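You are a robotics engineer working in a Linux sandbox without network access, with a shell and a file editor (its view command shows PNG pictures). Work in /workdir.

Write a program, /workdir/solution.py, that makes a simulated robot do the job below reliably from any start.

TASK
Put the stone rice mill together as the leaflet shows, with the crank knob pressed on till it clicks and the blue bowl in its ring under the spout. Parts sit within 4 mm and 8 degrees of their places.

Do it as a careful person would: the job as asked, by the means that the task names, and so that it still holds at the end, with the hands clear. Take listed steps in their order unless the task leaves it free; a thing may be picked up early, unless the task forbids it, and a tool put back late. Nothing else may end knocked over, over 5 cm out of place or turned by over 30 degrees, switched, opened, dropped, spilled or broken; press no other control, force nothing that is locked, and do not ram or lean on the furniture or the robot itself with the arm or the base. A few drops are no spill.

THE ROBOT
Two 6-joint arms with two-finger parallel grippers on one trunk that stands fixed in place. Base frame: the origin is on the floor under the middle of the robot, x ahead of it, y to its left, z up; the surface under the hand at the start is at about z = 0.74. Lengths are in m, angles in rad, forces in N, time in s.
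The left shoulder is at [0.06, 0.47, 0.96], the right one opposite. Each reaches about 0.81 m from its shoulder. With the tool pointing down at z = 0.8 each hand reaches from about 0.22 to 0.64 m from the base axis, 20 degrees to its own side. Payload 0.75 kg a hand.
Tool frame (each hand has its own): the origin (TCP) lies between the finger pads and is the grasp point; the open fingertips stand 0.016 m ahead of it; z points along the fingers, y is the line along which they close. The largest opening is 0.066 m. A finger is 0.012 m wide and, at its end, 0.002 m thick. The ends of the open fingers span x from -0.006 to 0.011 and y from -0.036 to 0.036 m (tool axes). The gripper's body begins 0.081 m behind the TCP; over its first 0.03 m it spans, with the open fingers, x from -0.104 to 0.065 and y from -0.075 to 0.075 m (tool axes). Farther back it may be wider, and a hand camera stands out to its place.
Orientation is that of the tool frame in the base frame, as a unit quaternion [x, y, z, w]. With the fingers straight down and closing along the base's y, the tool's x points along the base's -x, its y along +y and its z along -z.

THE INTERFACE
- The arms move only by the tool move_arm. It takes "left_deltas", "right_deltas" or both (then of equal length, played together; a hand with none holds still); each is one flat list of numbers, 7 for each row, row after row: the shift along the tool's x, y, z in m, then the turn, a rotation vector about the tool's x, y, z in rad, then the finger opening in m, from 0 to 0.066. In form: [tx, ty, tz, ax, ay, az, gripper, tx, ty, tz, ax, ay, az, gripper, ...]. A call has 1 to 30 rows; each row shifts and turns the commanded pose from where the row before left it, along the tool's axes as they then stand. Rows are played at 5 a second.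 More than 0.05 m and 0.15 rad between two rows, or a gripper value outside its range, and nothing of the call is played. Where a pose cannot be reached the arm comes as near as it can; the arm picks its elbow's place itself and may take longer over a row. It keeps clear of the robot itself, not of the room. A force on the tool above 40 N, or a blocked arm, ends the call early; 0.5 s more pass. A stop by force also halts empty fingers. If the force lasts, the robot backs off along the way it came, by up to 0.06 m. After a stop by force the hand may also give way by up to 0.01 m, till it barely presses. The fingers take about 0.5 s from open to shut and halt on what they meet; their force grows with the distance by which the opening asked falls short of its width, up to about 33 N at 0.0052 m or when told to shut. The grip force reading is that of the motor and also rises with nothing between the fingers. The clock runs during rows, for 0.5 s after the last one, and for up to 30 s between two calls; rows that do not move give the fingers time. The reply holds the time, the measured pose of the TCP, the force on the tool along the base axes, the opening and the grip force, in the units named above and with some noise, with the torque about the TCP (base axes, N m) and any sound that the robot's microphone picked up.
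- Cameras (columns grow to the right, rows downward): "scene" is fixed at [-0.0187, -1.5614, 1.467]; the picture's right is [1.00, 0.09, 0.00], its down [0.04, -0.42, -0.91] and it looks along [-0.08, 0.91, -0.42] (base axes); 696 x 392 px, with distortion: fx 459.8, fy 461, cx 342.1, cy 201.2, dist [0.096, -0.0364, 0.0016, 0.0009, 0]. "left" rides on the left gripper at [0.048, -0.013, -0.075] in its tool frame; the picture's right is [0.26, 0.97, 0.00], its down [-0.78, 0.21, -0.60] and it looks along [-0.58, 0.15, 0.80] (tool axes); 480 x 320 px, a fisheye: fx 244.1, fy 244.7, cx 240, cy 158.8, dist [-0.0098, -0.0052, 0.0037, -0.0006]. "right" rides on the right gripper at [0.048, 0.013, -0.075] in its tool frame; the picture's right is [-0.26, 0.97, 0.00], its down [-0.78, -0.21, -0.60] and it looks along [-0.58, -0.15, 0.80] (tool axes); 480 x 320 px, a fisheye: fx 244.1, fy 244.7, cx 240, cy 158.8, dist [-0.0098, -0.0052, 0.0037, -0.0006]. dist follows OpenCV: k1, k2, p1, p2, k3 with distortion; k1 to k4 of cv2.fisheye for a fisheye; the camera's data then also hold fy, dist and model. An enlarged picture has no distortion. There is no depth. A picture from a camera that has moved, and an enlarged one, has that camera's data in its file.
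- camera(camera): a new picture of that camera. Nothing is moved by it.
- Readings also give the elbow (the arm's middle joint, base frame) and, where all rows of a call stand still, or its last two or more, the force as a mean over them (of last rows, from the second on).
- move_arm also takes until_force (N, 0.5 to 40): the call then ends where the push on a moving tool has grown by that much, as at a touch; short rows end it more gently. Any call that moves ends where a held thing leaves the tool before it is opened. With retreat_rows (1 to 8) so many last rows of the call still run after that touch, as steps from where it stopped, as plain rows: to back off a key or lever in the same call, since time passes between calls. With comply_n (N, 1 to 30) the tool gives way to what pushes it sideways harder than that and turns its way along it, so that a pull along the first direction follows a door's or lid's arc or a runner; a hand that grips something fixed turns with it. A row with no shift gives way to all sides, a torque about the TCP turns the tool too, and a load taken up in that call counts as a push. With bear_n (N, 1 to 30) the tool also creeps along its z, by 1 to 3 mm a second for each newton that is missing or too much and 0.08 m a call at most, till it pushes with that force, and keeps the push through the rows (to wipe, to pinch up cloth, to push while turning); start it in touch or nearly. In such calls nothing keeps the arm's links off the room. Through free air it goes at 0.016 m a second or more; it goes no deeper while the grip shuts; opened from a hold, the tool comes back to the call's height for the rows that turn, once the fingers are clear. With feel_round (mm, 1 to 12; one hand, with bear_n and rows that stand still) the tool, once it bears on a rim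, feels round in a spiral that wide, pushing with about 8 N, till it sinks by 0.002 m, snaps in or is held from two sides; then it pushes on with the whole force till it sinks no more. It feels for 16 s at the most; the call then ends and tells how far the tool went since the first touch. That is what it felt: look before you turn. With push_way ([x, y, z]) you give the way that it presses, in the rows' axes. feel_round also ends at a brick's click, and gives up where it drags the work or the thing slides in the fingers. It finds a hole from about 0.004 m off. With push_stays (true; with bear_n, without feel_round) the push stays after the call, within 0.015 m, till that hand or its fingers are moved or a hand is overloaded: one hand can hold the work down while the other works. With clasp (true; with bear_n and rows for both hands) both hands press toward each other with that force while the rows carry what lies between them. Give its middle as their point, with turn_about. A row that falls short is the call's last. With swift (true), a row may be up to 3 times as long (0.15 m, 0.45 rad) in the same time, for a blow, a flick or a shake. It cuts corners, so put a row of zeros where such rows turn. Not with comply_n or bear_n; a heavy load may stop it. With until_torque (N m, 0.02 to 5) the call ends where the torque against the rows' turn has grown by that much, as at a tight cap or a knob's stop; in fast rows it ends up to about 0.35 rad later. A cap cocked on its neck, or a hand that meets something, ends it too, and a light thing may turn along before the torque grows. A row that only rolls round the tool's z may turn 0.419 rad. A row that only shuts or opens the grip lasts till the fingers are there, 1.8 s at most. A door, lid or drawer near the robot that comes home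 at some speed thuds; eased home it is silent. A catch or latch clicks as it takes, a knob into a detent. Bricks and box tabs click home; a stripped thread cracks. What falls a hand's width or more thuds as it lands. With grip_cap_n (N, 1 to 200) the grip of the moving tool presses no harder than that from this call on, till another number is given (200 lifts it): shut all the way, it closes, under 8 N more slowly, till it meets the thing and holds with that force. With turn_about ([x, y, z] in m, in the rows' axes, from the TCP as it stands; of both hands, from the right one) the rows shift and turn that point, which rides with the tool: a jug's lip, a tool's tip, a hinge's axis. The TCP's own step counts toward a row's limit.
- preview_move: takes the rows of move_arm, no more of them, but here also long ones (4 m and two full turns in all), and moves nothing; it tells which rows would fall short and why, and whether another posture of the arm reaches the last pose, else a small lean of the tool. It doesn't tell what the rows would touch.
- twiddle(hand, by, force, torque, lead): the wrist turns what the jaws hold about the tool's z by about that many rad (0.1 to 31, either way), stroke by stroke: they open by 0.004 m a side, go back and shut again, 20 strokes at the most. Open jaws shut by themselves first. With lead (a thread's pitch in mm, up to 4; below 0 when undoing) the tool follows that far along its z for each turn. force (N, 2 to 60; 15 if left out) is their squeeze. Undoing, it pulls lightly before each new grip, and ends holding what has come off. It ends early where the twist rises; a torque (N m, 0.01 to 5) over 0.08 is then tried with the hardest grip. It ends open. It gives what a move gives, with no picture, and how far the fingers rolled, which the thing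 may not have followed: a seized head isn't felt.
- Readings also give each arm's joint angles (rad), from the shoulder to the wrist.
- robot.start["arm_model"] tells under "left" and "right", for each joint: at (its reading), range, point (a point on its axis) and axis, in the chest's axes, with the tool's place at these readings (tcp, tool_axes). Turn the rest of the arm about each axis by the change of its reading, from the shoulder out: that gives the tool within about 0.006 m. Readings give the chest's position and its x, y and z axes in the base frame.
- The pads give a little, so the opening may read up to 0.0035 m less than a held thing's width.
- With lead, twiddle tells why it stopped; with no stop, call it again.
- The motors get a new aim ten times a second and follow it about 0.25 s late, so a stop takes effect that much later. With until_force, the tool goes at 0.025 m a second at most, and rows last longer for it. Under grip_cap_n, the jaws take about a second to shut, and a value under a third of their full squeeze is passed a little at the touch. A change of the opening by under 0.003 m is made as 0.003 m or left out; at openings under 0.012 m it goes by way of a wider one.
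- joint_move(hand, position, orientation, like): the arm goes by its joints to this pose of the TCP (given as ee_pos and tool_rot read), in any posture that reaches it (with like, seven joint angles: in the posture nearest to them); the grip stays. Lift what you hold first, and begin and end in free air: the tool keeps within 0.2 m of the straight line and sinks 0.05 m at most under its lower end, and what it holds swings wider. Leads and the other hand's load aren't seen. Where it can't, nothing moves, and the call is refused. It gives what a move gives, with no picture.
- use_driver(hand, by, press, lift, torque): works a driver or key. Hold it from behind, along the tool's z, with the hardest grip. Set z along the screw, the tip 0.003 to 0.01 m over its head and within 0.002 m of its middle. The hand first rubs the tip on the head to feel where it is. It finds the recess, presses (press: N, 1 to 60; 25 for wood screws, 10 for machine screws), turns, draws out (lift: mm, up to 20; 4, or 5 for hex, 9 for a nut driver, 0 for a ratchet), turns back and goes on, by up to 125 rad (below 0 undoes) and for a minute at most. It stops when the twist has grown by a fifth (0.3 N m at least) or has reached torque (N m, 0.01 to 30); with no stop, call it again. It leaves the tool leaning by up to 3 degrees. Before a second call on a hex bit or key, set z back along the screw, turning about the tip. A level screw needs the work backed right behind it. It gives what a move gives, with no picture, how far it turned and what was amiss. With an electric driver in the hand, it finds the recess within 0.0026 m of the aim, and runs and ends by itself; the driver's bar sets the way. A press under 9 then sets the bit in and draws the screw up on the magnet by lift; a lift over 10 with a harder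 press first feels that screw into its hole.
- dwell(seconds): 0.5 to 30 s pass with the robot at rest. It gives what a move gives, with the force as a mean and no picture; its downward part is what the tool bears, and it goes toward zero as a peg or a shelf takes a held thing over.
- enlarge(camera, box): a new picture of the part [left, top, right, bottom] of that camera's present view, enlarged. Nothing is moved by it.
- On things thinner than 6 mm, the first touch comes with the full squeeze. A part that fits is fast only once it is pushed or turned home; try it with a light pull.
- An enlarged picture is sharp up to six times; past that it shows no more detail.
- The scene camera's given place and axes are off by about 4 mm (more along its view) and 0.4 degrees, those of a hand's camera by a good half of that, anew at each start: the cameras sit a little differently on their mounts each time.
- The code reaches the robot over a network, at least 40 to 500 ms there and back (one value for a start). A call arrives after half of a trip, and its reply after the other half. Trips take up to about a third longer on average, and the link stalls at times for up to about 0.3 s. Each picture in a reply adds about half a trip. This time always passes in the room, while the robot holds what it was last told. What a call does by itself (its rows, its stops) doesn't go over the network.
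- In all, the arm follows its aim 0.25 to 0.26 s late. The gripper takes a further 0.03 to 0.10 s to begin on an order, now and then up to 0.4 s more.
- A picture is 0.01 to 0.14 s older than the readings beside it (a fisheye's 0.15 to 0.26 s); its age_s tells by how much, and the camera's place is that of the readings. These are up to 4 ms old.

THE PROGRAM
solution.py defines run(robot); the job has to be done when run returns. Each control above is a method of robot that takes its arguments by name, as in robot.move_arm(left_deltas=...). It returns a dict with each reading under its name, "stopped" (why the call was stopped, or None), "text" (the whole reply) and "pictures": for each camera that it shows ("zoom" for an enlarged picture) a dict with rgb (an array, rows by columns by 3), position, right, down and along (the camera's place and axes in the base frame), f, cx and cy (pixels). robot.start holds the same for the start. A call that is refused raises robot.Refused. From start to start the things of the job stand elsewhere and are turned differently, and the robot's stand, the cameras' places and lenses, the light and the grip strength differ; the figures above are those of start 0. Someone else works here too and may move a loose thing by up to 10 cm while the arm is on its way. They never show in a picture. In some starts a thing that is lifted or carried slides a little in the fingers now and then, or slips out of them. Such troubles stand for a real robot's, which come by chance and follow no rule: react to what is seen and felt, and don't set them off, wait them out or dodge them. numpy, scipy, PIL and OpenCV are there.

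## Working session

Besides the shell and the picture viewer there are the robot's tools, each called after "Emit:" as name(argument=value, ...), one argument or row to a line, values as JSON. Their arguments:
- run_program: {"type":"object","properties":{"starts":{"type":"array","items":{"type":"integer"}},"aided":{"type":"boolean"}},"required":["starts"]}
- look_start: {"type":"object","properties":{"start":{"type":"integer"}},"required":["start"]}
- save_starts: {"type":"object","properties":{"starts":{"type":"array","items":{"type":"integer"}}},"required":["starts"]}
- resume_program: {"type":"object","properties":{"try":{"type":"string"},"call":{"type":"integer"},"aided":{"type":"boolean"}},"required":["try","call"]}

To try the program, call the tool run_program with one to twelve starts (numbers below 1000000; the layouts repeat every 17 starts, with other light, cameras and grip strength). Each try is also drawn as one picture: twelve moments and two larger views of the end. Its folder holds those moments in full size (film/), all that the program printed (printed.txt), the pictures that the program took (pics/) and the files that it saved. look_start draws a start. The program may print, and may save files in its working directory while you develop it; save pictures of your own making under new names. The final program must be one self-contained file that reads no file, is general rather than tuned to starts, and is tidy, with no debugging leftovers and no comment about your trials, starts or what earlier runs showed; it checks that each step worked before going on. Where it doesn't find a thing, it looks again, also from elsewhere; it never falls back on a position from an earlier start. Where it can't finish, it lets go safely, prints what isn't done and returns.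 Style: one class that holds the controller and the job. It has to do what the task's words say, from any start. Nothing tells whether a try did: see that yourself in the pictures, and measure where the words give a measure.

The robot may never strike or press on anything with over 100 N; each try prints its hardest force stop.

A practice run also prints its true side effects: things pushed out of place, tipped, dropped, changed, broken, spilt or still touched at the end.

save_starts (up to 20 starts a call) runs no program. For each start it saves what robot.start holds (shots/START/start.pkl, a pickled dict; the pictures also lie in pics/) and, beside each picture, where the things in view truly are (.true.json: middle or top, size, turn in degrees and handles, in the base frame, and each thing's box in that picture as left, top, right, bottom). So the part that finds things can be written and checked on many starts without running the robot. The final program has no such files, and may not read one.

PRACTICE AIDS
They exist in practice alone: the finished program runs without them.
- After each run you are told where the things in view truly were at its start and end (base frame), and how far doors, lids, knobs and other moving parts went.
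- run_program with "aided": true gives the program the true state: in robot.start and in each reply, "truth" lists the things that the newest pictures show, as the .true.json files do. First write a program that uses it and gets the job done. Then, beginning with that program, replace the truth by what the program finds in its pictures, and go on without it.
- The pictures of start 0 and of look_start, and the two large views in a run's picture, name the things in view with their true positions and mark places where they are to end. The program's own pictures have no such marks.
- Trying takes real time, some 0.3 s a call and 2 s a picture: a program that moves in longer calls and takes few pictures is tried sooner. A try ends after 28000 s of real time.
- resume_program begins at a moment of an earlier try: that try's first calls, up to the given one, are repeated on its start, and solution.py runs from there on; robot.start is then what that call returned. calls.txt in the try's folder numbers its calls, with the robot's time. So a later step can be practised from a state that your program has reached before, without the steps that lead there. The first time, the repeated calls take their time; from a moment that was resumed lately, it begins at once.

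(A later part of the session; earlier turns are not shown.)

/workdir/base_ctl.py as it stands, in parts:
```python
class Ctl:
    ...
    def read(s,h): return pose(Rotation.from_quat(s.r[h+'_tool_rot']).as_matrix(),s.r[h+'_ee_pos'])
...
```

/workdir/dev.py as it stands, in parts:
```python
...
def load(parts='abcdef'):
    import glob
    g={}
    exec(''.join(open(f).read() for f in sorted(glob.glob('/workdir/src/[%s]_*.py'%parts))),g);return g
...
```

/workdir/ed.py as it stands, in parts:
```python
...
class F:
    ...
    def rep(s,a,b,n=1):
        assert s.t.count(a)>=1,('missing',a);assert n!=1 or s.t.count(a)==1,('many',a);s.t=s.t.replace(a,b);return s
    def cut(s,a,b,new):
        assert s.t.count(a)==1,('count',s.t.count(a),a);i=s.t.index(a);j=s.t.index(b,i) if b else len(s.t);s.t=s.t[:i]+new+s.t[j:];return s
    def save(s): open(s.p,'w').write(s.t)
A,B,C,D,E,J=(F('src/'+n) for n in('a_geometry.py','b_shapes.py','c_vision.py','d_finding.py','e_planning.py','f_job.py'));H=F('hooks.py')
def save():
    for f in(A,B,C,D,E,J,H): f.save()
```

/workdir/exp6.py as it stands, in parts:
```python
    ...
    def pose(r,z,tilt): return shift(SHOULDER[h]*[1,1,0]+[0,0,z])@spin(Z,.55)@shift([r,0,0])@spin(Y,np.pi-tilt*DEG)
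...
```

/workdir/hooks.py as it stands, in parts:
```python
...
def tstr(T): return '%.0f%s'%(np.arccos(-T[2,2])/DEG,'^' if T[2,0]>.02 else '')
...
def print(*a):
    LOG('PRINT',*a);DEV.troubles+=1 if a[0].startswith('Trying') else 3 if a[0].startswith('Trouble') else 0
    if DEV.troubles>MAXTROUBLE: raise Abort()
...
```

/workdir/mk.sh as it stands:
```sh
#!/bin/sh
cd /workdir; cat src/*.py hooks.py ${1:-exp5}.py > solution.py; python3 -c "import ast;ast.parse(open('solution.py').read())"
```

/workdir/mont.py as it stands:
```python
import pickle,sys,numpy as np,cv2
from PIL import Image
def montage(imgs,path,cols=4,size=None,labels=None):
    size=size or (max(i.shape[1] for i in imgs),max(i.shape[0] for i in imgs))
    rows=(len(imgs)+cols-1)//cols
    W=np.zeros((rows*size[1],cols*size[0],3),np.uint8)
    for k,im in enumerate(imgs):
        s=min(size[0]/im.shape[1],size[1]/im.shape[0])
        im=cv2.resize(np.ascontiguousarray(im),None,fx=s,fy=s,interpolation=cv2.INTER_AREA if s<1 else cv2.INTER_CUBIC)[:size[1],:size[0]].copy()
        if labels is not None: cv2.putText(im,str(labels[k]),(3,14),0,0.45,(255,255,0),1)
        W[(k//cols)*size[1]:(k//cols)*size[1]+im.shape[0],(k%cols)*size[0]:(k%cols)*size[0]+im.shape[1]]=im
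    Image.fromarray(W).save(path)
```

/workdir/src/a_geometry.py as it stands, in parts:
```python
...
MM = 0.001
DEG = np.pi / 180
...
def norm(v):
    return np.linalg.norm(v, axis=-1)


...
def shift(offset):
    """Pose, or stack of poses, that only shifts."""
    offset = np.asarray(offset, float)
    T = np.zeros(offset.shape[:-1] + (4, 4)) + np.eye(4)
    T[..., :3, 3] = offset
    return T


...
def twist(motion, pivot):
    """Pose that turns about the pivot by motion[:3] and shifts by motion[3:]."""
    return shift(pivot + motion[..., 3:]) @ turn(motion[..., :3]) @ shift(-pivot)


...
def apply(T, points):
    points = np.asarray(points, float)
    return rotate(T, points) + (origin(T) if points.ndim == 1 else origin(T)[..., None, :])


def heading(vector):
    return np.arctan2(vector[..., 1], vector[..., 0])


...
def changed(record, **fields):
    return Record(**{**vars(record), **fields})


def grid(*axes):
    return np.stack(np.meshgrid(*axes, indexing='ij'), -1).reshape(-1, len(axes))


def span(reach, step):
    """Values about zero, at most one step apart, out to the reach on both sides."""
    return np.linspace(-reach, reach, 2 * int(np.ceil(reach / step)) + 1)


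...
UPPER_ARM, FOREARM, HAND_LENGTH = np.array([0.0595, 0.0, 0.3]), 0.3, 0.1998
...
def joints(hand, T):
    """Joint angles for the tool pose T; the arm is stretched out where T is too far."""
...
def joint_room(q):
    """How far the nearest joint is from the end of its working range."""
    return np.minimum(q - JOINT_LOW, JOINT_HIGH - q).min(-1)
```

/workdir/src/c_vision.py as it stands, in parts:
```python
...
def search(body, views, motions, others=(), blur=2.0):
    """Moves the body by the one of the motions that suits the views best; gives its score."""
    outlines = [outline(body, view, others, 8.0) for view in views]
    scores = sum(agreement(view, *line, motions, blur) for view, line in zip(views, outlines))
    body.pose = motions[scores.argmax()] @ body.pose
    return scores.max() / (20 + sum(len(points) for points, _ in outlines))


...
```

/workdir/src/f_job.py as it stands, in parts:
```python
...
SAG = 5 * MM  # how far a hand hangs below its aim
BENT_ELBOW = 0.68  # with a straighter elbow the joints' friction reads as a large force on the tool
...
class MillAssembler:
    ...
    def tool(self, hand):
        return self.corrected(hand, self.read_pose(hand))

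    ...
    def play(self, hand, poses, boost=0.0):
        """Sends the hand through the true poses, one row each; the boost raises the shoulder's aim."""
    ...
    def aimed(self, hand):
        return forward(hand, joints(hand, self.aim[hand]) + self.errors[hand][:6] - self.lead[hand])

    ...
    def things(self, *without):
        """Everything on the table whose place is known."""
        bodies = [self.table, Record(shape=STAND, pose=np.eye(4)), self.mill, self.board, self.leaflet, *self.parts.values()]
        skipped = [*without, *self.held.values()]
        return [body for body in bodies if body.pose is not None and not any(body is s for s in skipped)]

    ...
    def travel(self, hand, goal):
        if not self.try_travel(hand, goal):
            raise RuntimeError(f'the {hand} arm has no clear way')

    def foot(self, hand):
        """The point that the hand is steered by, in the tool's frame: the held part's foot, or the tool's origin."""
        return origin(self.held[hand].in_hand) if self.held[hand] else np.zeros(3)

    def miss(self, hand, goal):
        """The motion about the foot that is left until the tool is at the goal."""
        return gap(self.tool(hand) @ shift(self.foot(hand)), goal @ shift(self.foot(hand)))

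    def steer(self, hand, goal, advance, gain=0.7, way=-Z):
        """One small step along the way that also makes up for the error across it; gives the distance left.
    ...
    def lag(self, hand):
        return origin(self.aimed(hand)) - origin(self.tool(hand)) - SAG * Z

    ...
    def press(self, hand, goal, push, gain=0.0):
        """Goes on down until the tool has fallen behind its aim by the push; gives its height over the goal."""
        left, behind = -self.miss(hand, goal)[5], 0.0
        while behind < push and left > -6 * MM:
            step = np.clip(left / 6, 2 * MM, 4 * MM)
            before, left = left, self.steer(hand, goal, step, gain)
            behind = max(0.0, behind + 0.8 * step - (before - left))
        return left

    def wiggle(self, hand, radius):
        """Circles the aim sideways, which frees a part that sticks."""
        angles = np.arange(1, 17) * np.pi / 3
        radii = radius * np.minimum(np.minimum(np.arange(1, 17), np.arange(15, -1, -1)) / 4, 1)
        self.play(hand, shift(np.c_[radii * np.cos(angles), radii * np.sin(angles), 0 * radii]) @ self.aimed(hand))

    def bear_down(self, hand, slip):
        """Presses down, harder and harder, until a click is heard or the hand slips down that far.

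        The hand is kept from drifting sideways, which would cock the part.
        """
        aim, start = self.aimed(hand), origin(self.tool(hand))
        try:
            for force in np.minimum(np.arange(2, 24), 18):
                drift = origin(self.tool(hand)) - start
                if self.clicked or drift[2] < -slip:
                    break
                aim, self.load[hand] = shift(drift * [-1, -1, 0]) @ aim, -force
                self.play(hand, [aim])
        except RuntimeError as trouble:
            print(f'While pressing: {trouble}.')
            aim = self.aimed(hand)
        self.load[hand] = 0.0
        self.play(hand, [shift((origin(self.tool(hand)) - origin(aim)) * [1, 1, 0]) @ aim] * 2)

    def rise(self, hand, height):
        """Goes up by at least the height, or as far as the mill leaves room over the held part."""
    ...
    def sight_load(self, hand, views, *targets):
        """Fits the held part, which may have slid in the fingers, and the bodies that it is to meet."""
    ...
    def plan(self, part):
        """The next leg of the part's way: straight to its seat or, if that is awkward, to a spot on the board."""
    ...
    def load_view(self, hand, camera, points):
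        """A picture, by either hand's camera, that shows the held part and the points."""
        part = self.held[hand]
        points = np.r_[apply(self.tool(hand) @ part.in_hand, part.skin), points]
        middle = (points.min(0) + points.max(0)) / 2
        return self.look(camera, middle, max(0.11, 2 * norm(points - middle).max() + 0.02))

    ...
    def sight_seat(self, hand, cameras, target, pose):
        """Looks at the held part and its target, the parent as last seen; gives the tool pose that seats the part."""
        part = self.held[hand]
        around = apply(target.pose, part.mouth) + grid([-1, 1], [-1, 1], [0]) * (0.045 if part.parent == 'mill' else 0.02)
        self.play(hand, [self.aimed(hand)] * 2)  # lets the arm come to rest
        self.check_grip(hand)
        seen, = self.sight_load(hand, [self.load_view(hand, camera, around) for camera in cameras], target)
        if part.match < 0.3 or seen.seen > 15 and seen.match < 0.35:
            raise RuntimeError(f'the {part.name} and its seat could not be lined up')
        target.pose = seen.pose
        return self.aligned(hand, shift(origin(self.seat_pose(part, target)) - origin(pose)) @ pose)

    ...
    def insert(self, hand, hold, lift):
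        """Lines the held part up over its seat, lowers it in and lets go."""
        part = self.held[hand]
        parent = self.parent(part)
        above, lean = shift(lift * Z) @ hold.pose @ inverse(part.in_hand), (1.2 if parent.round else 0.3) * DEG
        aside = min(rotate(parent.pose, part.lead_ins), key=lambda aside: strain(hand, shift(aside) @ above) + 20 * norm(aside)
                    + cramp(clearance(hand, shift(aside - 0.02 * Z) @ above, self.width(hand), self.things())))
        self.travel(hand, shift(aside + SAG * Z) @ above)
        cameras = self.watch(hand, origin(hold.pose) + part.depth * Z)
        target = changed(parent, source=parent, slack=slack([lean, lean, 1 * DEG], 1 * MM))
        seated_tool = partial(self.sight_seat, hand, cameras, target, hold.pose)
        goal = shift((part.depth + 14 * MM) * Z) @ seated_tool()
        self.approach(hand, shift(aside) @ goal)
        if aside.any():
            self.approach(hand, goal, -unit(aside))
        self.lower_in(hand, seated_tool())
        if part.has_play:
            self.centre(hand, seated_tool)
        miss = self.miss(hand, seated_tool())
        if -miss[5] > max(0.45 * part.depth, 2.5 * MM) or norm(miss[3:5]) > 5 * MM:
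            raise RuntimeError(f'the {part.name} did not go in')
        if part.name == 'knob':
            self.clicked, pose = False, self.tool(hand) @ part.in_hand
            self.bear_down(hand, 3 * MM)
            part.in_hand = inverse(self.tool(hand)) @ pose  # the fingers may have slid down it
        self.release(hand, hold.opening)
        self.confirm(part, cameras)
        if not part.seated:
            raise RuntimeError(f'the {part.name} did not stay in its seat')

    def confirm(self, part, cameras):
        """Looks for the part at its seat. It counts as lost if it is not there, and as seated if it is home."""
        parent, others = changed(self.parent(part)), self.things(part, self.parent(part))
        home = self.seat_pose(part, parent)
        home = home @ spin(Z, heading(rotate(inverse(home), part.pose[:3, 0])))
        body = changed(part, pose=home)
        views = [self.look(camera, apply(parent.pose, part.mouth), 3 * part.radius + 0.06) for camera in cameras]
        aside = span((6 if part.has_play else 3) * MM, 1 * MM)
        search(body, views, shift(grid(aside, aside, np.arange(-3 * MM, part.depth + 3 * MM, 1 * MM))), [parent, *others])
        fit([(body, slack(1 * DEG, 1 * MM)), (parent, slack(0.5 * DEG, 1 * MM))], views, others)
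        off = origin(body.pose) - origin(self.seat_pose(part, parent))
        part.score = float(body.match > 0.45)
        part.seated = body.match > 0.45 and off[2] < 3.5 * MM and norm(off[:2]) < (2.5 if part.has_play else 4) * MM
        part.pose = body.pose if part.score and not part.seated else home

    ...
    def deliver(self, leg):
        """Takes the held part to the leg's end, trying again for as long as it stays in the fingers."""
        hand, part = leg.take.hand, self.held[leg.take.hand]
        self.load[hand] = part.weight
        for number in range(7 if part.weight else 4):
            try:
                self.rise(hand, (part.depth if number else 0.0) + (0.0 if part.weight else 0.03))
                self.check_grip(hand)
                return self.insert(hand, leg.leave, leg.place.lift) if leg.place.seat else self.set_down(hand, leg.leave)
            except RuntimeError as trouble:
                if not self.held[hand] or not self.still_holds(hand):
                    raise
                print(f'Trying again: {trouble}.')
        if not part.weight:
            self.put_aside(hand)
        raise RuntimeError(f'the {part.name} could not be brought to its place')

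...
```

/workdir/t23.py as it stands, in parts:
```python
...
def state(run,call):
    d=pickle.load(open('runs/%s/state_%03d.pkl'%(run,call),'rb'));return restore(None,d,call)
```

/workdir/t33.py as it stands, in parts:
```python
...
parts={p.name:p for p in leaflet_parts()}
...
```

```bash
cd /workdir; sed -n '/PLAN bowl/,$p' runs/038_start111/log.txt | cut -c1-200 | head -120; cat fv.py t23.py ed.py
```

```text
PLAN bowl left cost 4.3 37 seat t=993 cpu 5.1
  refresh#110 bowl 1.00 [ 317.6 -114.5  772.3] t0 y-75 cpu 0.3
    s734 err [  3.4  -0.3 -25.2] [ 0.2 -0.8 -0.3] aim [ 7.6 -1.2 11.4] F [-16.  -1.   3.]
    s735 err [  0.9   0.1 -16. ] [ 0.  -0.4 -0.2] aim [ 7.5 -1.  11.5] F [-17.  -2.   4.]
    s736 err [ -0.6  -0.2 -11. ] [-0.3  0.1  0.4] aim [ 6.7 -1.1 11. ] F [-13.  -0.   4.]
    s737 err [-1.4  0.6 -9.5] [0.  0.5 0. ] aim [ 5.5 -0.4  9.4] F [-10.  -1.   4.]
    s738 err [-1.   0.2 -7.1] [ 0.1  0.1 -0.3] aim [ 4.9 -0.4  9.5] F [-17.  -2.   3.]
    s739 err [-0.3  0.2 -5.4] [-0.2  0.   0.2] aim [ 4.9 -0.2  9.8] F [-10.  -2.   3.]
    s740 err [-0.9  0.3 -5.3] [-0.2  0.1  0.2] aim [4.1 0.1 8.3] F [-2.  0.  4.]
    s741 err [-0.4  1.7 -2.8] [ 0.2 -0.   0.2] aim [4.  1.7 9.3] F [-11.  -2.   4.]
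    s742 err [-0.3  1.3 -2. ] [ 0.3 -0.2  0.1] aim [3.8 2.5 8.6] F [-9. -1.  3.]
    s743 err [-1.3  1.2 -2.4] [-0.   0.4  0.4] aim [2.6 3.3 6.7] F [5. 0. 4.]
    s744 err [-0.2  0.7 -0.3] [-0.   0.2  0.2] aim [2.8 3.6 7.3] F [6. 2. 3.]
  approached c744 [ 0.5  0.5 -0.3]
  fingers 745 0.0 -> 2.2  31N
    rose 26 of 30
 insert 746 37 [-0.35  1.12  0.68 -0.41  0.8   0.35]
  carried c748 [ 4.9 -3.9  7.7] [-0.23  0.92  0.97 -0.5   0.8   0.53]
  watch 2 0.30
  load#111 c752 bowl 0.86 slid [ 6.9  2.2 10.5] [-0.8 -2.7  0.5] tilt 1.3 | tgt 0.80/525 [-0.9 -1.1  1.5] rel [-12.3  76.7  13.7] cpu 1.2
  approached c752 [ 5.  -4.8  0.9]
    s753 err [ 36.6 -56.8   0.9] [-0.1  0.2 -0.4] aim [ 5.3  0.2 13.4] F [-22.  -5.   2.]
    s754 err [ 31.1 -50.5   0.7] [ 0.   0.3 -0.1] aim [ 5.8 -0.5 13.9] F [-24.  -5.   0.]
    s755 err [ 25.7 -44.    0.1] [0.  0.2 0.1] aim [ 5.2 -1.6 13.9] F [-25.  -4.   1.]
    s756 err [ 21.2 -34.9   0.3] [0.  0.3 0.1] aim [ 4.9 -0.4 14.3] F [-25.  -3.   1.]
    s757 err [ 17.4 -27.8   0.1] [ 0.1 -0.1 -0.1] aim [ 5.5 -1.1 14.3] F [-26.  -4.   1.]
    s758 err [ 12.  -19.7   0.2] [ 0.1 -0.   0. ] aim [ 4.7 -0.7 14.7] F [-27.  -3.   1.]
    s759 err [  7.8 -11.8  -0.8] [-0.  -0.  -0.2] aim [ 5.  -0.5 13.9] F [-27.  -4.  -0.]
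    s760 err [ 4.8 -9.3  0.7] [ 0.1 -0.  -0.2] aim [ 4.6 -1.8 15. ] F [-27.  -3.   0.]
    s761 err [ 3.5 -6.  -0.4] [-0.  -0.  -0.2] aim [ 4.4 -1.  14.3] F [-28.  -2.   0.]
    s762 err [ 2.5 -5.   0.2] [-0.  -0.1  0.2] aim [ 3.7 -1.3 14.7] F [-27.  -2.   1.]
    s763 err [ 2.  -3.3  0.3] [-0.1  0.1  0.3] aim [ 3.6 -0.9 14.9] F [-3.  0.  1.]
    s764 err [ 1.5 -3.   0.6] [-0.1 -0.   0. ] aim [ 4.  -1.9 15.3] F [3. 1. 1.]
    s765 err [ 0.7 -1.1 -0.9] [-0.1  0.1 -0.1] aim [ 4.  -1.2 14.2] F [-28.  -2.  -0.]
    s766 err [ 0.7 -0.5  0.7] [-0.1  0.1 -0.1] aim [ 4.8 -1.9 15.1] F [-27.  -3.   1.]
    s767 err [-0.5  1.6 -0.5] [-0.1  0.1 -0.1] aim [ 4.4 -0.8 14.3] F [-27.  -3.   0.]
  approached c767 [ 0.2  1.7 -0.5]
  load#112 c770 bowl 0.77 slid [-0.2  0.6  0.1] [-0.7 -0.5  0.5] tilt 1.1 | tgt 0.78/560 [-0.6 -0.9  1.4] rel [ 0.3 -1.9 14.9] cpu 0.3
    s771 err [  0.7   3.3 -11.7] [-0.4  0.1 -0.3] aim [ 4.7  2.5 12.5] F [ 0. -1.  2.]
    s772 err [ -0.9   1.6 -10.4] [-0.1  0.2 -0.8] aim [ 3.9  3.2 10.4] F [-7. -1.  2.]
    s773 err [ 0.   0.5 -4.4] [-0. -0. -1.] aim [ 4.2  3.2 13.8] F [10.  1.  1.]
    s774 err [1.4 0.4 0.2] [ 0.  -0.4 -0.9] aim [ 5.3  3.4 16.8] F [13.  1.  0.]
  approached c774 [ 1.5 -0.3  0.2]
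    press
    s775 err [ 0.2  0.3 -5. ] [ 0.2 -0.2 -0.9] aim [ 4.8  3.4 13.4] F [-27.  -3.   1.]
  pressed c775 to 5.0
  wiggle 2.0
  STOP stopped in row 8 (left hand): the force on the tool passed its limit at 40 N (the readings are from after the stop); the commanded pose is now the measured one
  RAISE play the left arm was stopped: stopped in row 8 (left hand): the force on the tool passed its limit at 40 N (the readings are from after the stop); the commanded pose is now the measured one
  load#113 c777 bowl 0.79 slid [-0.3 -0.4  1.3] [ 0.6 -0.1 -0.4] tilt 1.8 cpu 0.1
PRINT Trying again: the left arm was stopped: stopped in row 8 (left hand): the force on the tool passed its limit at 40 N (the readings are from after the stop); the commanded pose is now the measure
    rose 4 of 34
 insert 778 37 [-0.35  1.12  0.68 -0.41  0.8   0.35]
  RAISE travel the left arm has no clear way
  load#114 c779 bowl 0.80 slid [-0.2  2.1  1.9] [-2.2 -1.1  1.4] tilt 4.0 cpu 0.1
PRINT Trying again: the left arm has no clear way.
  STOP stopped in row 6 (left hand): the force on the tool passed its limit at 40 N (the readings are from after the stop); the commanded pose is now the measured one
  RAISE play the left arm was stopped: stopped in row 6 (left hand): the force on the tool passed its limit at 40 N (the readings are from after the stop); the commanded pose is now the measured one
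  load#115 c781 bowl 0.82 slid [-5.4  4.3  4.5] [-4.2 -8.2  2.2] tilt 11.4 cpu 0.2
PRINT Trying again: the left arm was stopped: stopped in row 6 (left hand): the force on the tool passed its limit at 40 N (the readings are from after the stop); the commanded pose is now the measure
  STOP stopped in row 4 (left hand): the force on the tool passed its limit at 40 N (the readings are from after the stop); the commanded pose is now the measured one
  RAISE play the left arm was stopped: stopped in row 4 (left hand): the force on the tool passed its limit at 40 N (the readings are from after the stop); the commanded pose is now the measured one
  load#116 c783 bowl 0.83 slid [-1.8  2.4  1.8] [-2.  -2.2  0.8] tilt 14.1 cpu 0.1
PRINT Trying again: the left arm was stopped: stopped in row 4 (left hand): the force on the tool passed its limit at 40 N (the readings are from after the stop); the commanded pose is now the measure
PRINT Trouble: there is no free spot for the bowl.
  load#117 c784 bowl 0.82 slid [ 0.   0.1 -0.2] [ 0.1  0.  -0. ] tilt 14.1 cpu 0.1
    press
    s785 err [ -1.6  -0.6 -31.6] [-0.3  0.4  0.3] aim [-1.4 -0.3 -4.1] F [-4.  0.  2.]
  pressed c785 to 31.6
  fingers 787 23.0 -> 23.3  0N
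    rose 40 of 20
  fingers 791 66.0 -> 65.5  0N
SNAP 793 
  SEEK bowl [0.67 0.15 0.82]
  confirm#118 bowl 0.90/165 0.77 [8.3 8.8 3.9] False
  scan 795 left [0.67 0.15 0.82]
PLAN bowl left cost 6.2 44 seat t=1090 cpu 18.0
  refresh#119 bowl 1.00 [677.4 145.9 787.6] t6 y-29 cpu 0.2
    s798 err [ -1.3   1.  -28.9] [-0.3 -0.1  0.2] aim [1.8 3.2 6.5] F [ 3. -0.  4.]
    s799 err [ -0.5   0.8 -20.5] [-0.   0.1 -0.1] aim [1.6 3.8 5.8] F [4. 0. 4.]
    s800 err [ -0.3  -0.3 -12.2] [-0.   0.1 -0.1] aim [1.5 3.3 6.4] F [5. 0. 4.]
    s801 err [ 0.4 -0.7 -7.4] [-0.   0.1 -0. ] aim [2.  2.7 7.6] F [1. 0. 5.]
    s802 err [ 1.6 -0.5 -3.3] [ 0.1 -0.2  0. ] aim [ 3.5  2.4 10.2] F [-8. -2.  4.]
    s803 err [ 2.2 -0.4  0.4] [ 0.1 -0.5 -0.1] aim [ 5.2  2.1 12.4] F [-16.  -1.   4.]
  approached c803 [ 1.8 -1.3  0.4]
  fingers 804 0.0 -> 2.2  32N
    rose 24 of 30
 insert 806 44 [-0.31  1.09  0.8  -0.68  0.71  0.52]
  RAISE travel the left arm has no clear way
  load#120 c807 bowl 0.71 slid [-2.4 -3.  -1.3] [ 4.4 -4.9 -3.4] tilt 5.2 cpu 0.2
PRINT Trying again: the left arm has no clear way.
  STOP stopped in row 2 (left hand): the force on the tool passed its limit at 40 N (the readings are from after the stop); the commanded pose is now the measured one
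  RAISE play the left arm was stopped: stopped in row 2 (left hand): the force on the tool passed its limit at 40 N (the readings are from after the stop); the commanded pose is now the measured one
  load#121 c810 bowl 0.72 slid [ 0.5 -0.7 -0.6] [ 0.4  0.3 -0.3] tilt 3.4 cpu 0.2
PRINT Trying again: the left arm was stopped: stopped in row 2 (left hand): the force on the tool passed its limit at 40 N (the readings are from after the stop); the commanded pose is now the measure
 another exception occurred:

Traceback (most recent call last):
  File "solution.py", line 1980, in run
    try: m.run()
         ~~~~~^^
  File "solution.py", line 1842, in run
    while steps and self.persist(steps[0][1]):
                    ~~~~~~~~~~~~^^^^^^^^^^^^^
  File "solution.py", line 1821, in persist
    step()
    ~~~~^^
  File "solution.py", line 1792, in assemble
    self.deliver(leg)
    ~~~~~~~~~~~~^^^^^
  File "solution.py", line 1776, in deliver
    print(f'Trying again: {trouble}.')
    ~~~~~^^^^^^^^^^^^^^^^^^^^^^^^^^^^^
  File "solution.py", line 1958, in print
    if DEV.troubles>MAXTROUBLE: raise Abort()
                                ^^^^^^^^^^^^^
<run_path>.Abort

SNAP 810 end
# python3 fv.py RUN id id ... [RUN id ...] : draws logged fits; vN = raw view of call N
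from dev import *
G=load('abcde');globals().update(G);ims=[];L=[];size=400;cols=4
for a in sys.argv[1:]:
    if '=' in a: exec(a);continue
    if 'start' in a: D=pickle.load(open('runs/%s/data.pkl'%a,'rb'));V={v['call']:v for v in D['views']};run=a[9:];continue
    bodies,calls=([],[int(a[1:])]) if a[0]=='v' else D['fits'][int(a)]
    B=[Record(shape=SHAPES.get(b.name,MILL),pose=b.pose) for b in bodies]
    for c in calls: ims.append(draw(G,unpack(V[c]),B,S=1.3,spacing=6,gamma=.6));L.append('%s #%s c%d'%(run,a,c))
montage(ims,'/tmp/a.png',min(cols,len(ims)),(size,size),L)
from dev import *
import glob
G={};src=''.join(open(f).read() for f in sorted(glob.glob('/workdir/src/*.py')))+open('/workdir/hooks.py').read().replace("open('log.txt','w')","sys.stdout");G['sys']=sys;exec(src,G);globals().update(G);del print;np.set_printoptions(precision=3)
def state(run,call):
    d=pickle.load(open('runs/%s/state_%03d.pkl'%(run,call),'rb'));return restore(None,d,call)
# helper for editing src files
class F:
    def __init__(s,p): s.p='/workdir/'+p;s.t=open(s.p).read()
    def rep(s,a,b,n=1):
        assert s.t.count(a)>=1,('missing',a);assert n!=1 or s.t.count(a)==1,('many',a);s.t=s.t.replace(a,b);return s
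    def cut(s,a,b,new):
        assert s.t.count(a)==1,('count',s.t.count(a),a);i=s.t.index(a);j=s.t.index(b,i) if b else len(s.t);s.t=s.t[:i]+new+s.t[j:];return s
    def save(s): open(s.p,'w').write(s.t)
A,B,C,D,E,J=(F('src/'+n) for n in('a_geometry.py','b_shapes.py','c_vision.py','d_finding.py','e_planning.py','f_job.py'));H=F('hooks.py')
def save():
    for f in(A,B,C,D,E,J,H): f.save()
```

```bash
cd /workdir; export OMP_NUM_THREADS=1; python3 fv.py size=380 cols=4 038_start127 61 038_start110 69 035_start114 64 035_start118 78; ls runs/038_start127 | head -40; python3 - <<'E'
import pickle,numpy as np
from dev import *
G=load('abcde');globals().update(G)
D=pickle.load(open('runs/038_start127/data.pkl','rb'))
for i in (58,59,60,61,67,68):
    for b in D['fits'][i][0]: print(i,b.name,(b.pose[:3,3]*1e3).round(1),(b.pose[:3,2]/DEG).round(1),round(heading(b.pose[:3,0])/DEG,1),round(b.match,2))
E
```

```text
calls.txt
data.pkl
film
film.png
log.txt
pics
printed.txt
solution.py
state_048.pkl
state_133.pkl
state_193.pkl
state_238.pkl
state_381.pkl
state_444.pkl
state_600.pkl
state_671.pkl
58 pin [539.2 -15.2 951.1] [ 2.  -0.7 57.3] 44.7 0.76
58 stone [541.5 -95.8 864.2] [ 0.1  0.5 57.3] 88.6 0.83
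59 pin [543.4 -12.9 937.3] [ 0.2  0.4 57.3] 45.4 0.79
59 stone [541.2 -96.1 864.5] [ 0.   0.6 57.3] 88.4 0.84
60 pin [545.  -12.6 901.8] [-0.6  0.6 57.3] 45.0 0.77
60 stone [542.3 -96.2 863.8] [-0.2  0.5 57.3] 87.8 0.78
61 pin [543.3 -12.4 902.4] [ 0.2  0.2 57.3] 44.9 0.83
61 stone [541.1 -96.  864.6] [-0.1 -0.1 57.3] 88.7 0.8
67 grip [ 540.9  -15.1 1022.6] [ 1.   0.6 57.3] 44.5 0.89
67 pin [540.  -13.5 906.3] [-0.3 -0.6 57.3] 44.9 0.5
68 grip [ 540.1  -13.9 1005.9] [ 1.5  1.  57.3] 44.7 0.9
68 pin [540.3 -13.2 907.1] [-0.6 -0.7 57.3] 44.9 0.55
```

View /tmp/a.png

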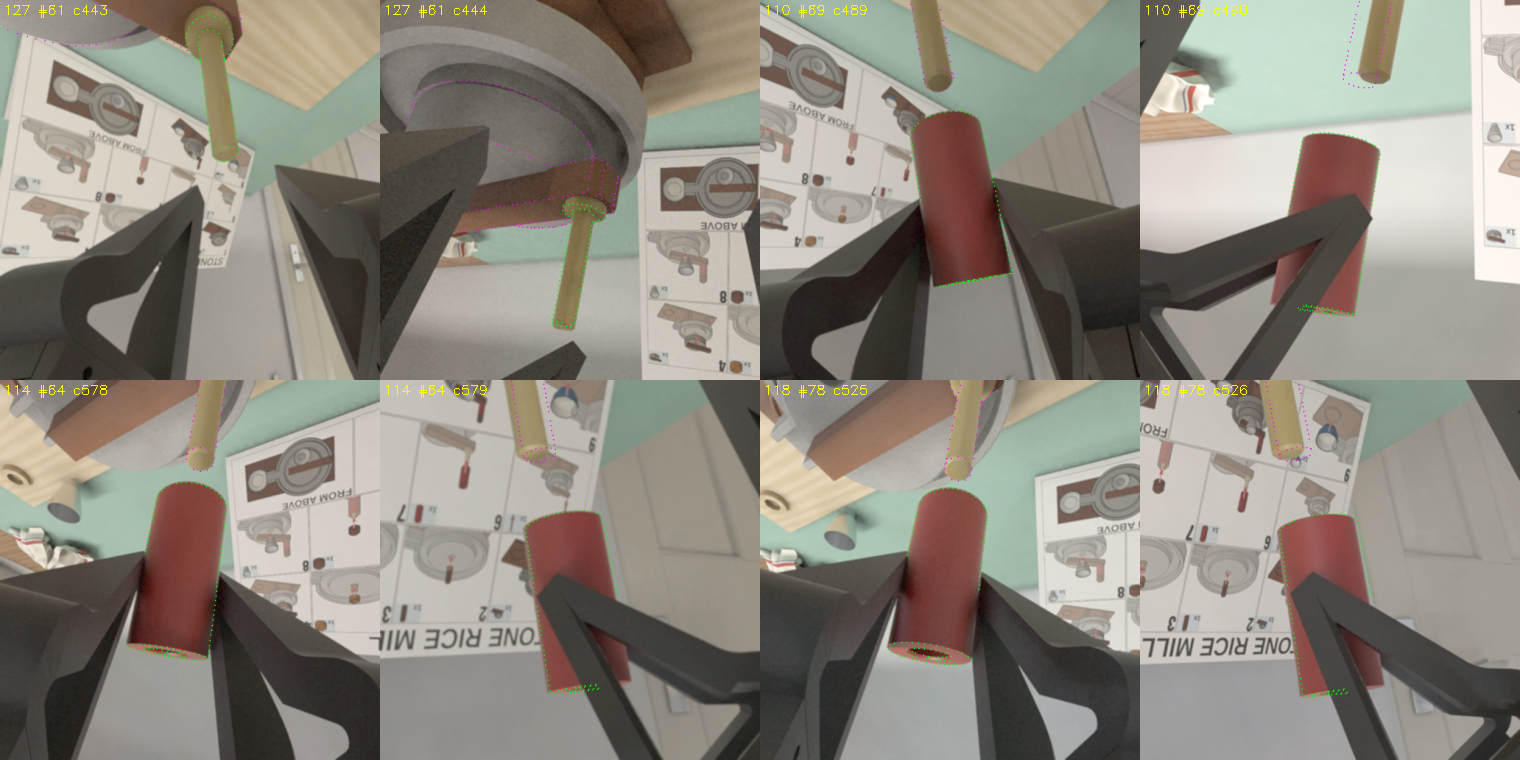

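```bash
cd /workdir; export OMP_NUM_THREADS=1; cp -r src src_c9a
grep -h ' insert ' runs/03[458]_start*/log.txt | awk '{gsub(/[\[\]]/," "); print $6}' | sort -n | awk '{printf "%s ",$1} END{print ""}' | cut -c1-700; for d in runs/03[458]_start*; do awk -v d=$d '/^PLAN/{p=$2" "$3" cost "$5} /^ insert/{s=$0; gsub(/[\[\]]/," ",s); split(s,a," "); e=a[6]; lean=a[3]} /carried/{s=$0; gsub(/[\[\]]/," ",s); split(s,a," "); if (e!="" && (e<0.85 || a[8]<0.8)) print d, p, "lean",lean,"seat",e,"top",a[8]; e=""}' $d/log.txt; done | sed 's/runs.//' | uniq; nproc
```

```text
not not not not not not not not not not not 0.68 0.68 0.68 0.68 0.71 0.72 0.73 0.76 0.77 0.78 0.8 0.8 0.81 0.81 0.82 0.82 0.82 0.82 0.83 0.86 0.86 0.87 0.87 0.87 0.88 0.88 0.88 0.89 0.89 0.89 0.89 0.89 0.89 0.89 0.89 0.9 0.9 0.9 0.9 0.9 0.9 0.9 0.9 0.91 0.91 0.91 0.91 0.91 0.91 0.92 0.92 0.92 0.93 0.93 0.93 0.93 0.93 0.94 0.94 0.95 0.95 0.95 0.95 0.95 0.95 0.95 0.95 0.95 0.95 0.96 0.96 0.96 0.96 0.96 0.96 0.96 0.97 0.97 0.97 0.97 0.98 0.98 0.98 0.98 0.98 0.98 0.98 0.98 0.98 0.99 0.99 0.99 0.99 0.99 1. 1. 1. 1. 1. 1. 1.01 1.01 1.01 1.01 1.01 1.01 1.01 1.01 1.02 1.02 1.03 1.03 1.03 1.03 1.03 1.03 1.03 1.03 1.04 1.04 1.05 1.05 1.05 1.05 1.05 1.05 1.05 1.05 1.05 1.06 1.06 1.08 1.08 1.08 1.09 1.0
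034_start1 bush right cost 2.8 lean 15 seat 0.91 top 0.75
034_start1 pin right cost 3.4 lean 40 seat 0.94 top 0.77
034_start1 grip left cost 2.3 lean 30 seat 1.12 top 0.76
034_start11 stone right cost 2.1 lean 0 seat 0.88 top 0.74
034_start14 knob left cost 3.4 lean 30 seat 0.93 top 0.78
034_start14 hopper right cost 5.3 lean 50 seat 0.76 top 0.52
034_start4 stone left cost 2.2 lean 5 seat 0.9 top 0.73
034_start5 pin left cost 1.6 lean 20 seat 0.99 top 0.76
034_start5 hopper right cost 3.1 lean 35 seat 0.87 top 0.72
034_start7 peg left cost 3.0 lean 30 seat 0.88 top 0.75
034_start7 bush left cost 3.5 lean 30 seat 0.89 top 0.77
034_start7 stone left cost 4.0 lean 30 seat 0.81 top 0.66
034_start7 pin left cost 1.8 lean 25 seat 0.92 top 0.69
034_start7 knob left cost 3.4 lean 30 seat 0.95 top 0.75
035_start102 bush right cost 2.8 lean 15 seat 0.93 top 0.78
035_start102 stone left cost 3.2 lean 30 seat 0.88 top 0.77
035_start102 pin right cost 2.9 lean 40 seat 0.98 top 0.79
035_start102 hopper right cost 1.8 lean 15 seat 0.99 top 0.79
035_start104 peg right cost 7.1 lean 60^ seat 0.71 top 0.67
035_start104 stone left cost 4.4 lean 45 seat 0.77 top 0.63
035_start104 grip left cost 4.8 lean 55 seat 1.03 top 0.71
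035_start104 knob left cost 5.1 lean 50 seat 0.89 top 0.72
035_start105 pin left cost 2.1 lean 30 seat 0.9 top 0.71
035_start105 knob left cost 3.7 lean 35 seat 0.95 top 0.77
035_start105 hopper right cost 2.2 lean 25 seat 0.9 top 0.7
035_start108 stone left cost 2.8 lean 15 seat 0.87 top 0.73
035_start108 knob left cost 2.4 lean 10 seat 0.93 top 0.73
035_start111 peg right cost 6.4 lean 55 seat 0.68 top 0.56
035_start112 peg right cost 2.3 lean 15 seat 0.89 top 0.73
035_start112 bush right cost 2.8 lean 15 seat 0.9 top 0.73
035_start112 stone left cost 4.2 lean 30 seat 0.73 top 0.53
035_start112 pin right cost 2.9 lean 40 seat 0.95 top 0.78
035_start112 grip left cost 2.3 lean 30 seat 1.12 top 0.75
035_start114 peg right cost 2.8 lean 25 seat 0.9 top 0.76
035_start114 bush right cost 3.3 lean 25 seat 0.91 top 0.78
035_start114 pin left cost 2.2 lean 35 seat 0.95 top 0.78
035_start114 grip left cost 3.0 lean 40 seat 1.06 top 0.72
035_start115 bush right cost 4.9 lean 45 seat 0.8 top 0.71
035_start115 stone left cost 3.4 lean 25 seat 0.82 top 0.63
035_start118 grip left cost 2.5 lean 35 seat 1.12 top 0.78
035_start118 knob left cost 3.5 lean 30 seat 0.91 top 0.72
038_start110 peg right cost 2.3 lean 15 seat 0.9 top 0.74
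038_start110 bush right cost 2.5 lean 15 seat 0.91 top 0.79
038_start110 stone right cost 3.5 lean 30 seat 0.82 top 0.68
038_start110 grip right cost 3.3 lean 45 seat 1.11 top 0.36
038_start110 knob left cost 4.5 lean 45 seat 0.9 top 0.72
038_start111 peg right cost 6.2 lean 55 seat 0.68 top 0.56
038_start111 bowl left cost 4.3 lean 37 seat 0.68 top 0.97
038_start115 bush right cost 4.4 lean 45 seat 0.83 top 0.74
038_start115 stone left cost 3.5 lean 25 seat 0.82 top 0.65
038_start115 grip left cost 2.1 lean 25 seat 1.11 top 0.7
038_start115 hopper right cost 4.0 lean 45 seat 0.86 top 0.7
038_start120 bush right cost 2.4 lean 15 seat 0.91 top 0.75
038_start120 pin right cost 3.4 lean 40 seat 0.94 top 0.76
038_start120 grip left cost 2.3 lean 30 seat 1.13 top 0.76
038_start123 stone left cost 2.4 lean 5 seat 0.89 top 0.71
038_start123 hopper right cost 3.7 lean 55 seat 0.86 top 0.73
038_start124 hopper right cost 3.1 lean 35 seat 0.87 top 0.71
038_start126 peg left cost 3.0 lean 30 seat 0.89 top 0.74
038_start126 bush left cost 3.0 lean 30 seat 0.91 top 0.78
038_start126 stone left cost 3.9 lean 30 seat 0.82 top 0.66
038_start126 pin left cost 1.8 lean 25 seat 0.93 top 0.74
038_start126 knob left cost 3.4 lean 30 seat 0.97 top 0.79
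038_start127 peg right cost 2.4 lean 15 seat 0.89 top 0.76
038_start127 bush right cost 2.4 lean 15 seat 0.9 top 0.74
038_start127 stone right cost 3.6 lean 30 seat 0.81 top 0.66
038_start127 grip right cost 3.3 lean 45 seat 1.11 top 0.77
038_start127 grip right cost 3.3 lean 45 seat 1.11 top 0.69
038_start127 grip right cost 3.3 lean 45 seat 1.11 top 0.6
038_start127 grip right cost 3.3 lean 45 seat 1.11 top 0.52
038_start127 grip right cost 3.3 lean 45 seat 1.11 top 0.78
038_start129 peg right cost 2.3 lean 15 seat 0.89 top 0.73
038_start129 stone left cost 4.3 lean 30 seat 0.72 top 0.49
038_start129 pin right cost 2.9 lean 40 seat 0.95 top 0.79
038_start129 grip left cost 2.3 lean 30 seat 1.11 top 0.7
038_start130 stone right cost 2.1 lean 0 seat 0.89 top 0.76
038_start130 pin right cost 2.0 lean 20 seat 0.97 top 0.79
038_start133 knob left cost 3.4 lean 30 seat 0.93 top 0.73
038_start133 hopper right cost 5.3 lean 50 seat 0.78 top 0.65
1
```

```bash
cd /workdir; export OMP_NUM_THREADS=1; cat > e1.py <<'E'
from ed import *
J.rep('''        """Goes on down until the tool has fallen behind its aim by the push; gives its height over the goal."""
        left, behind = -self.miss(hand, goal)[5], 0.0
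        while behind < push and left > -6 * MM:
            step = np.clip(left / 6, 2 * MM, 4 * MM)
            before, left = left, self.steer(hand, goal, step, gain)
            behind = max(0.0, behind + 0.8 * step - (before - left))
''','''        """Goes on down until the tool has fallen behind its aim by the push; gives its height over the goal."""
        left, behind = -self.miss(hand, goal)[5], 0.0
        while behind < push and left > -6 * MM:
            step, pulling = np.clip(left / 6, 2 * MM, 4 * MM), self.lag(hand)[2] > 2 * SAG
            before, left = left, self.steer(hand, goal, step, gain)
            behind = 0.0 if pulling else max(0.0, behind + 0.8 * step - (before - left))
''')
J.cut('''    def wiggle(self''','''    def bear_down''','''    def wiggle(self, hand, radius):
        """Circles the aim sideways, which frees a part that sticks; a stretched arm does it from the wrist."""
        aim, angles = self.aimed(hand), np.arange(1, 17) * np.pi / 3
        radii = radius * np.minimum(np.minimum(np.arange(1, 17), np.arange(15, -1, -1)) / 4, 1)
        offsets, wrist = np.c_[radii * np.cos(angles), radii * np.sin(angles), 0 * radii], apply(aim, -HAND_LENGTH * Z)
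        swings = twist(np.c_[np.cross(Z, offsets) / (apply(aim, self.foot(hand)) - wrist)[2], 0 * offsets], wrist)
        self.play(hand, (swings if joints(hand, aim)[2] < BENT_ELBOW + 0.15 else shift(offsets)) @ aim)

''')
J.rep('''        seen, = self.sight_load(hand, [self.load_view(hand, camera, around) for camera in cameras], target)
''','''        views = [self.load_view(hand, camera, around) for camera in cameras]
        seen, = self.sight_load(hand, views, target)
        if seen.seen > 40 and seen.match < 0.72:  # it may stand farther off than a fit reaches
            moved, aside = changed(target), span(10 * MM, 1 * MM)
            search(moved, views, shift(grid(aside, aside, span(3 * MM, 1.5 * MM))), [part, *self.things(target.source)])
            seen = max(seen, *self.sight_load(hand, views, moved), key=lambda body: body.match)
''')
J.rep("part.pose = body.pose if part.score and not part.seated else home","part.pose = body.pose if part.score else home")
J.rep('''        self.travel(hand, shift(aside + SAG * Z) @ above)
        cameras''','''        if norm(self.miss(hand, above)[3:5]) < 15 * MM:
            aside = 0 * aside
        else:
            self.travel(hand, shift(aside + SAG * Z) @ above)
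        cameras''')
J.rep('''                self.rise(hand, (part.depth if number else 0.0) + (0.0 if part.weight else 0.03))
''','''                short = leg.leave.pose[2, 3] + leg.place.lift - (self.tool(hand) @ part.in_hand)[2, 3] - SAG
                self.rise(hand, np.clip(short, 0, part.depth + clear) if number else clear)
''')
J.rep('''        self.load[hand] = part.weight
        for number''','''        self.load[hand], clear = part.weight, 0.0 if part.weight else 0.03
        for number''')
save()
E
python3 e1.py; grep SNAP runs/038_start111/log.txt | tr '\n' ' '; cat > t45.py <<'E'
from t23 import *
import re
def strain2(hand, poses):
    q = joints(hand, poses)
    cost = 0.3 * abs(q[..., 3]) + 0.15 * abs(q[..., 5]) + 6 * np.maximum(0.95 - q[..., 2], 0) ** 2+K*np.maximum(0.8-q[...,2],0)
    return np.where(joint_room(q) > 0, cost + 3 * np.maximum(0.25 - joint_room(q), 0), np.inf)
G['strain']=strain2
for run,name in [a.split(':') for a in sys.argv[1:]]:
    L=open('runs/%s/log.txt'%run).read().split('\n');snap=None
    for l in L:
        if l.startswith('SNAP'): snap=int(l.split()[1])
        if l.startswith('PLAN '+name) and 'seat' in l: break
    for K in (0,5,12):
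        m=state(run,snap);leg=m.plan(m.parts[name]);h=leg.take.hand
        print(run,name,K,h,'%.1f'%leg.cost,tstr(leg.take.tool),tstr(leg.leave.tool),leg.place.seat,joints(h,leg.take.tool)[2].round(2),joints(h,leg.leave.tool).round(2),joints(h,shift(leg.place.lift*Z)@leg.leave.tool)[2].round(2))
E
python3 t45.py 038_start111:bowl 038_start111:peg 038_start127:grip 038_start133:hopper 038_start129:stone 035_start104:peg
```

```text
SNAP 48  SNAP 95  SNAP 161  SNAP 175  SNAP 215  SNAP 281  SNAP 352  SNAP 397  SNAP 465  SNAP 539  SNAP 640  SNAP 672  SNAP 726  SNAP 793  SNAP 810 end PLAN bowl left cost 4.3 37 seat t=982 cpu 6.2
038_start111 bowl 0 left 4.3 37 37 True 1.12 [-0.35  1.12  0.68 -0.41  0.8   0.35] 0.66
PLAN bowl left cost 5.0 37 seat t=982 cpu 10.3
038_start111 bowl 5 left 5.0 37 37 True 1.12 [-0.35  1.12  0.68 -0.41  0.8   0.35] 0.66
PLAN bowl left cost 6.0 37 seat t=982 cpu 13.3
038_start111 bowl 12 left 6.0 37 37 True 1.12 [-0.35  1.12  0.68 -0.41  0.8   0.35] 0.66Traceback (most recent call last):
  File "/workdir/t45.py", line 14, in <module>
    m=state(run,snap);leg=m.plan(m.parts[name]);h=leg.take.hand
                          ~~~~~~^^^^^^^^^^^^^^^
  File "<string>", line 1902, in g
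  File "<string>", line 1490, in plan
  File "<string>", line 884, in resting_place
ValueError: matmul: Input operand 0 does not have enough dimensions (has 0, gufunc core with signature (n?,k),(k,m?)->(n?,m?) requires 1)
```

```bash
cd /workdir; echo "038_start111 726" > resume.txt; ./mk.sh
```

```text
(no output)
```

Emit:
resume_program(
  try="038_start111",
  call=726,
)

```text
start 111: the program ran to its end; ended at 1087 s after 72 calls; force stops 0; side effects: none; picture: runs/039_start111/film.png
truly, at the start (base frame, m): mill base middle [0.559, 0.139, 0.808], turned -3.0 degrees; pivot peg middle [0.39, -0.274, 0.748], turned -1.0 degrees; bronze bush middle [0.399, -0.123, 0.761], turned 27.0 degrees; top stone middle [0.543, 0.427, 0.782], turned 165.0 degrees; crank pin middle [0.586, -0.233, 0.797], turned -7.0 degrees; crank grip middle [0.398, 0.361, 0.779], turned 179.0 degrees; rice hopper middle [0.633, -0.141, 0.785], turned -35.0 degrees; small blue bowl middle [0.315, -0.118, 0.773], turned 2.0 degrees; crank knob middle [0.316, 0.256, 0.762], turned -169.0 degrees; mill board middle [0.484, 0.181, 0.753], turned -89.0 degrees
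truly, at the end (base frame, m): mill base middle [0.56, 0.139, 0.808], turned -3.0 degrees; pivot peg middle [0.503, 0.141, 0.863], turned -36.0 degrees; bronze bush middle [0.503, 0.141, 0.873], turned 146.0 degrees; top stone middle [0.486, 0.141, 0.894], turned 178.0 degrees; crank grip middle [0.421, 0.144, 0.956], turned 146.0 degrees; rice hopper middle [0.503, 0.102, 0.921], turned -23.0 degrees; small blue bowl middle [0.672, 0.133, 0.785], turned 45.0 degrees; crank knob middle [0.421, 0.144, 0.996], turned 164.0 degrees; purple puto pack middle [0.496, -0.535, 0.762], turned 3.0 degrees; mill board middle [0.484, 0.181, 0.753], turned -89.0 degrees
```

```bash
cd /workdir; sed -n '/ insert/,$p' runs/039_start111/log.txt | cut -c1-170 | tail -42; echo "038_start127 444" > resume.txt
```

```text
    s753 err [ 2.6 -0.2 -3.6] [ 0.2  1.4 -3. ] aim [ 7.5  0.1 11.9] F [-17.  -1.   2.]
    s754 err [ 0.5 -0.4 -1.1] [ 0.2  0.8 -4.4] aim [ 7.1 -0.3 13.1] F [-20.  -2.   2.]
    s755 err [0.7 0.4 0.5] [-0.2  0.5 -4.8] aim [ 7.6  0.4 13. ] F [-19.  -2.   2.]
  approached c755 [0.8 0.1 0.5]
    s756 err [ 32.2 -57.2   0.7] [-0.1 -0.  -2.1] aim [ 6.  -1.5 13.5] F [-21.  -5.   1.]
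    s757 err [ 28.8 -47.7   0.2] [-0.3  0.3 -0.6] aim [ 6.1 -0.3 13.4] F [-23.  -5.   0.]
    s758 err [ 25.  -39.4  -0.2] [ 0.  -0.1  0. ] aim [ 6.3  0.3 13.2] F [-25.  -4.   1.]
    s759 err [ 19.4 -32.    0.3] [-0.  -0.1  0.1] aim [ 5.6  0.2 13.6] F [-26.  -5.   1.]
    s760 err [ 14.5 -24.1   0.1] [-0.  -0.  -0.1] aim [ 5.3  0.4 13.6] F [-27.  -4.  -0.]
    s761 err [ 10.4 -16.1   0.6] [-0.1 -0.  -0.1] aim [ 5.5  0.7 14.2] F [-27.  -3.   1.]
    s762 err [  6.5 -10.8  -0.4] [ 0.3  0.1 -0.1] aim [ 5.3 -0.3 13.9] F [-28.  -3.   0.]
    s763 err [ 4.3 -7.8 -0.7] [-0.1  0.  -0. ] aim [ 4.7 -0.4 13.2] F [-28.  -3.   1.]
    s764 err [ 3.7 -5.3  0.3] [-0.1  0.  -0. ] aim [ 5.   0.3 13.7] F [-28.  -3.   1.]
    s765 err [ 2.7 -5.1  0.4] [-0.  -0.1 -0.1] aim [ 4.9 -0.6 14. ] F [-26.  -3.  -0.]
    s766 err [ 2.4 -3.  -1. ] [ 0.  -0.   0.1] aim [ 5.   0.1 12.9] F [-27.  -2.   2.]
    s767 err [ 1.4 -2.5  1.6] [-0.  -0.1  0.3] aim [ 4.7 -0.5 14.8] F [-26.  -1.   1.]
    s768 err [ 0.8 -0.3  1.1] [ 0.1 -0.3 -0.1] aim [ 4.7  0.3 15.5] F [-14.  -1.   1.]
  approached c768 [ 0.6 -0.6  1.1]
  load#4 c771 bowl 0.75 slid [-0.1 -0.4  0.2] [-0.4 -0.1  0.3] tilt 0.4 | tgt 0.79/579 [-0.1 -0.8  1.4] rel [-0.9  0.6 12.9] cpu 0.4
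    s772 err [ 1.3  0.7 -6.9] [-0.1 -0.2 -0.4] aim [ 5.3  1.2 17.6] F [10.  1. -0.]
    s773 err [2.3 0.6 2.2] [ 0.  -0.5 -0.7] aim [ 7.1  1.5 25.2] F [21.  3. -3.]
  approached c773 [ 2.4 -0.4  2.2]
    press
    s774 err [ -1.6   1.2 -11.6] [ 0.1  0.5 -0.6] aim [ 4.9  2.5 13.1] F [-24.  -3.   1.]
    s775 err [-0.   0.8 -3.6] [ 0.   0.1 -0.7] aim [ 5.5  2.8 19.1] F [17.  2. -1.]
    s776 err [ 0.4  0.9 -1.9] [ 0.   0.  -0.6] aim [ 5.8  3.4 18.7] F [-7. -1.  0.]
    s777 err [ 0.4  0.4 -1.8] [-0.1 -0.  -0.7] aim [ 6.   3.5 16.8] F [-22.  -2.   2.]
    s778 err [-1.  -0.6  0.8] [-0.1  0.3 -0.9] aim [ 5.2  2.8 17.3] F [19.  3.  1.]
    s779 err [-1.2 -0.7  0.9] [ 0.3  0.3 -1.1] aim [ 4.8  2.  15.7] F [-4. -0.  1.]
    s780 err [-1.2 -0.7  0.9] [ 0.3  0.2 -1.3] aim [ 4.4  1.4 13.8] F [3. 1. 2.]
    s781 err [-1.6 -1.1  1.4] [ 0.1  0.4 -1.2] aim [ 3.8  0.6 12.2] F [ 1. -0.  3.]
    s782 err [-0.8 -0.9  1.1] [ 0.   0.3 -0.9] aim [3.6 0.1 9.9] F [-21.  -3.   3.]
  pressed c782 to -1.1
  load#5 c785 bowl 0.80 slid [-0.1 -1.  -0.3] [ 0.8  0.2 -0.5] tilt 1.0 | tgt 0.78/486 [-0.5 -1.1  1.2] rel [ 1.  -0.1 -4. ] cpu 0.4
  load#6 c788 bowl 0.80 slid [0.  0.1 0.1] [-0.2 -0.1  0.1] tilt 0.8 | tgt 0.78/494 [-0.6 -1.2  1.2] rel [ 1.  -0.1 -4.1] cpu 0.4
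  fingers 789 27.0 -> 27.0  0N
    rose 25 of 22
  confirm#7 bowl 0.85/352 0.76 [ 0.5 -0.  -0.4] True
    rose 49 of 50
  fingers 796 66.0 -> 65.9  0N
PRINT The mill is put together.
SNAP 798 end
```

Emit:
resume_program(
  try="038_start127",
  call=444,
)

```text
start 127: the program ran to its end; ended at 913 s after 181 calls; force stops 0; side effects: none; picture: runs/040_start127/film.png
truly, at the start (base frame, m): mill base middle [0.541, -0.149, 0.808], turned -90.0 degrees; pivot peg middle [0.544, -0.527, 0.775], turned -76.0 degrees; bronze bush middle [0.511, -0.342, 0.761], turned 60.0 degrees; top stone middle [0.503, 0.164, 0.782], turned 101.0 degrees; crank pin middle [0.331, -0.367, 0.797], turned 113.0 degrees; crank grip middle [0.354, -0.029, 0.779], turned -155.0 degrees; rice hopper middle [0.645, -0.484, 0.785], turned 20.0 degrees; small blue bowl middle [0.326, -0.27, 0.773], turned 89.0 degrees; crank knob middle [0.35, 0.22, 0.762], turned -59.0 degrees; mill board middle [0.501, -0.122, 0.753], turned -90.0 degrees
truly, at the end (base frame, m): mill base middle [0.542, -0.149, 0.808], turned -90.0 degrees; top stone middle [0.543, -0.072, 0.894], turned 90.0 degrees; crank pin middle [0.544, -0.007, 0.949], turned -124.0 degrees; crank grip middle [0.544, -0.006, 0.956], turned -103.0 degrees; rice hopper middle [0.645, -0.484, 0.785], turned 20.0 degrees; small blue bowl middle [0.326, -0.27, 0.773], turned 89.0 degrees; crank knob middle [0.35, 0.22, 0.762], turned -59.0 degrees; mill board middle [0.501, -0.122, 0.753], turned -90.0 degrees; mill leaflet middle [0.883, 0.071, 0.873], turned -104.0 degrees
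```

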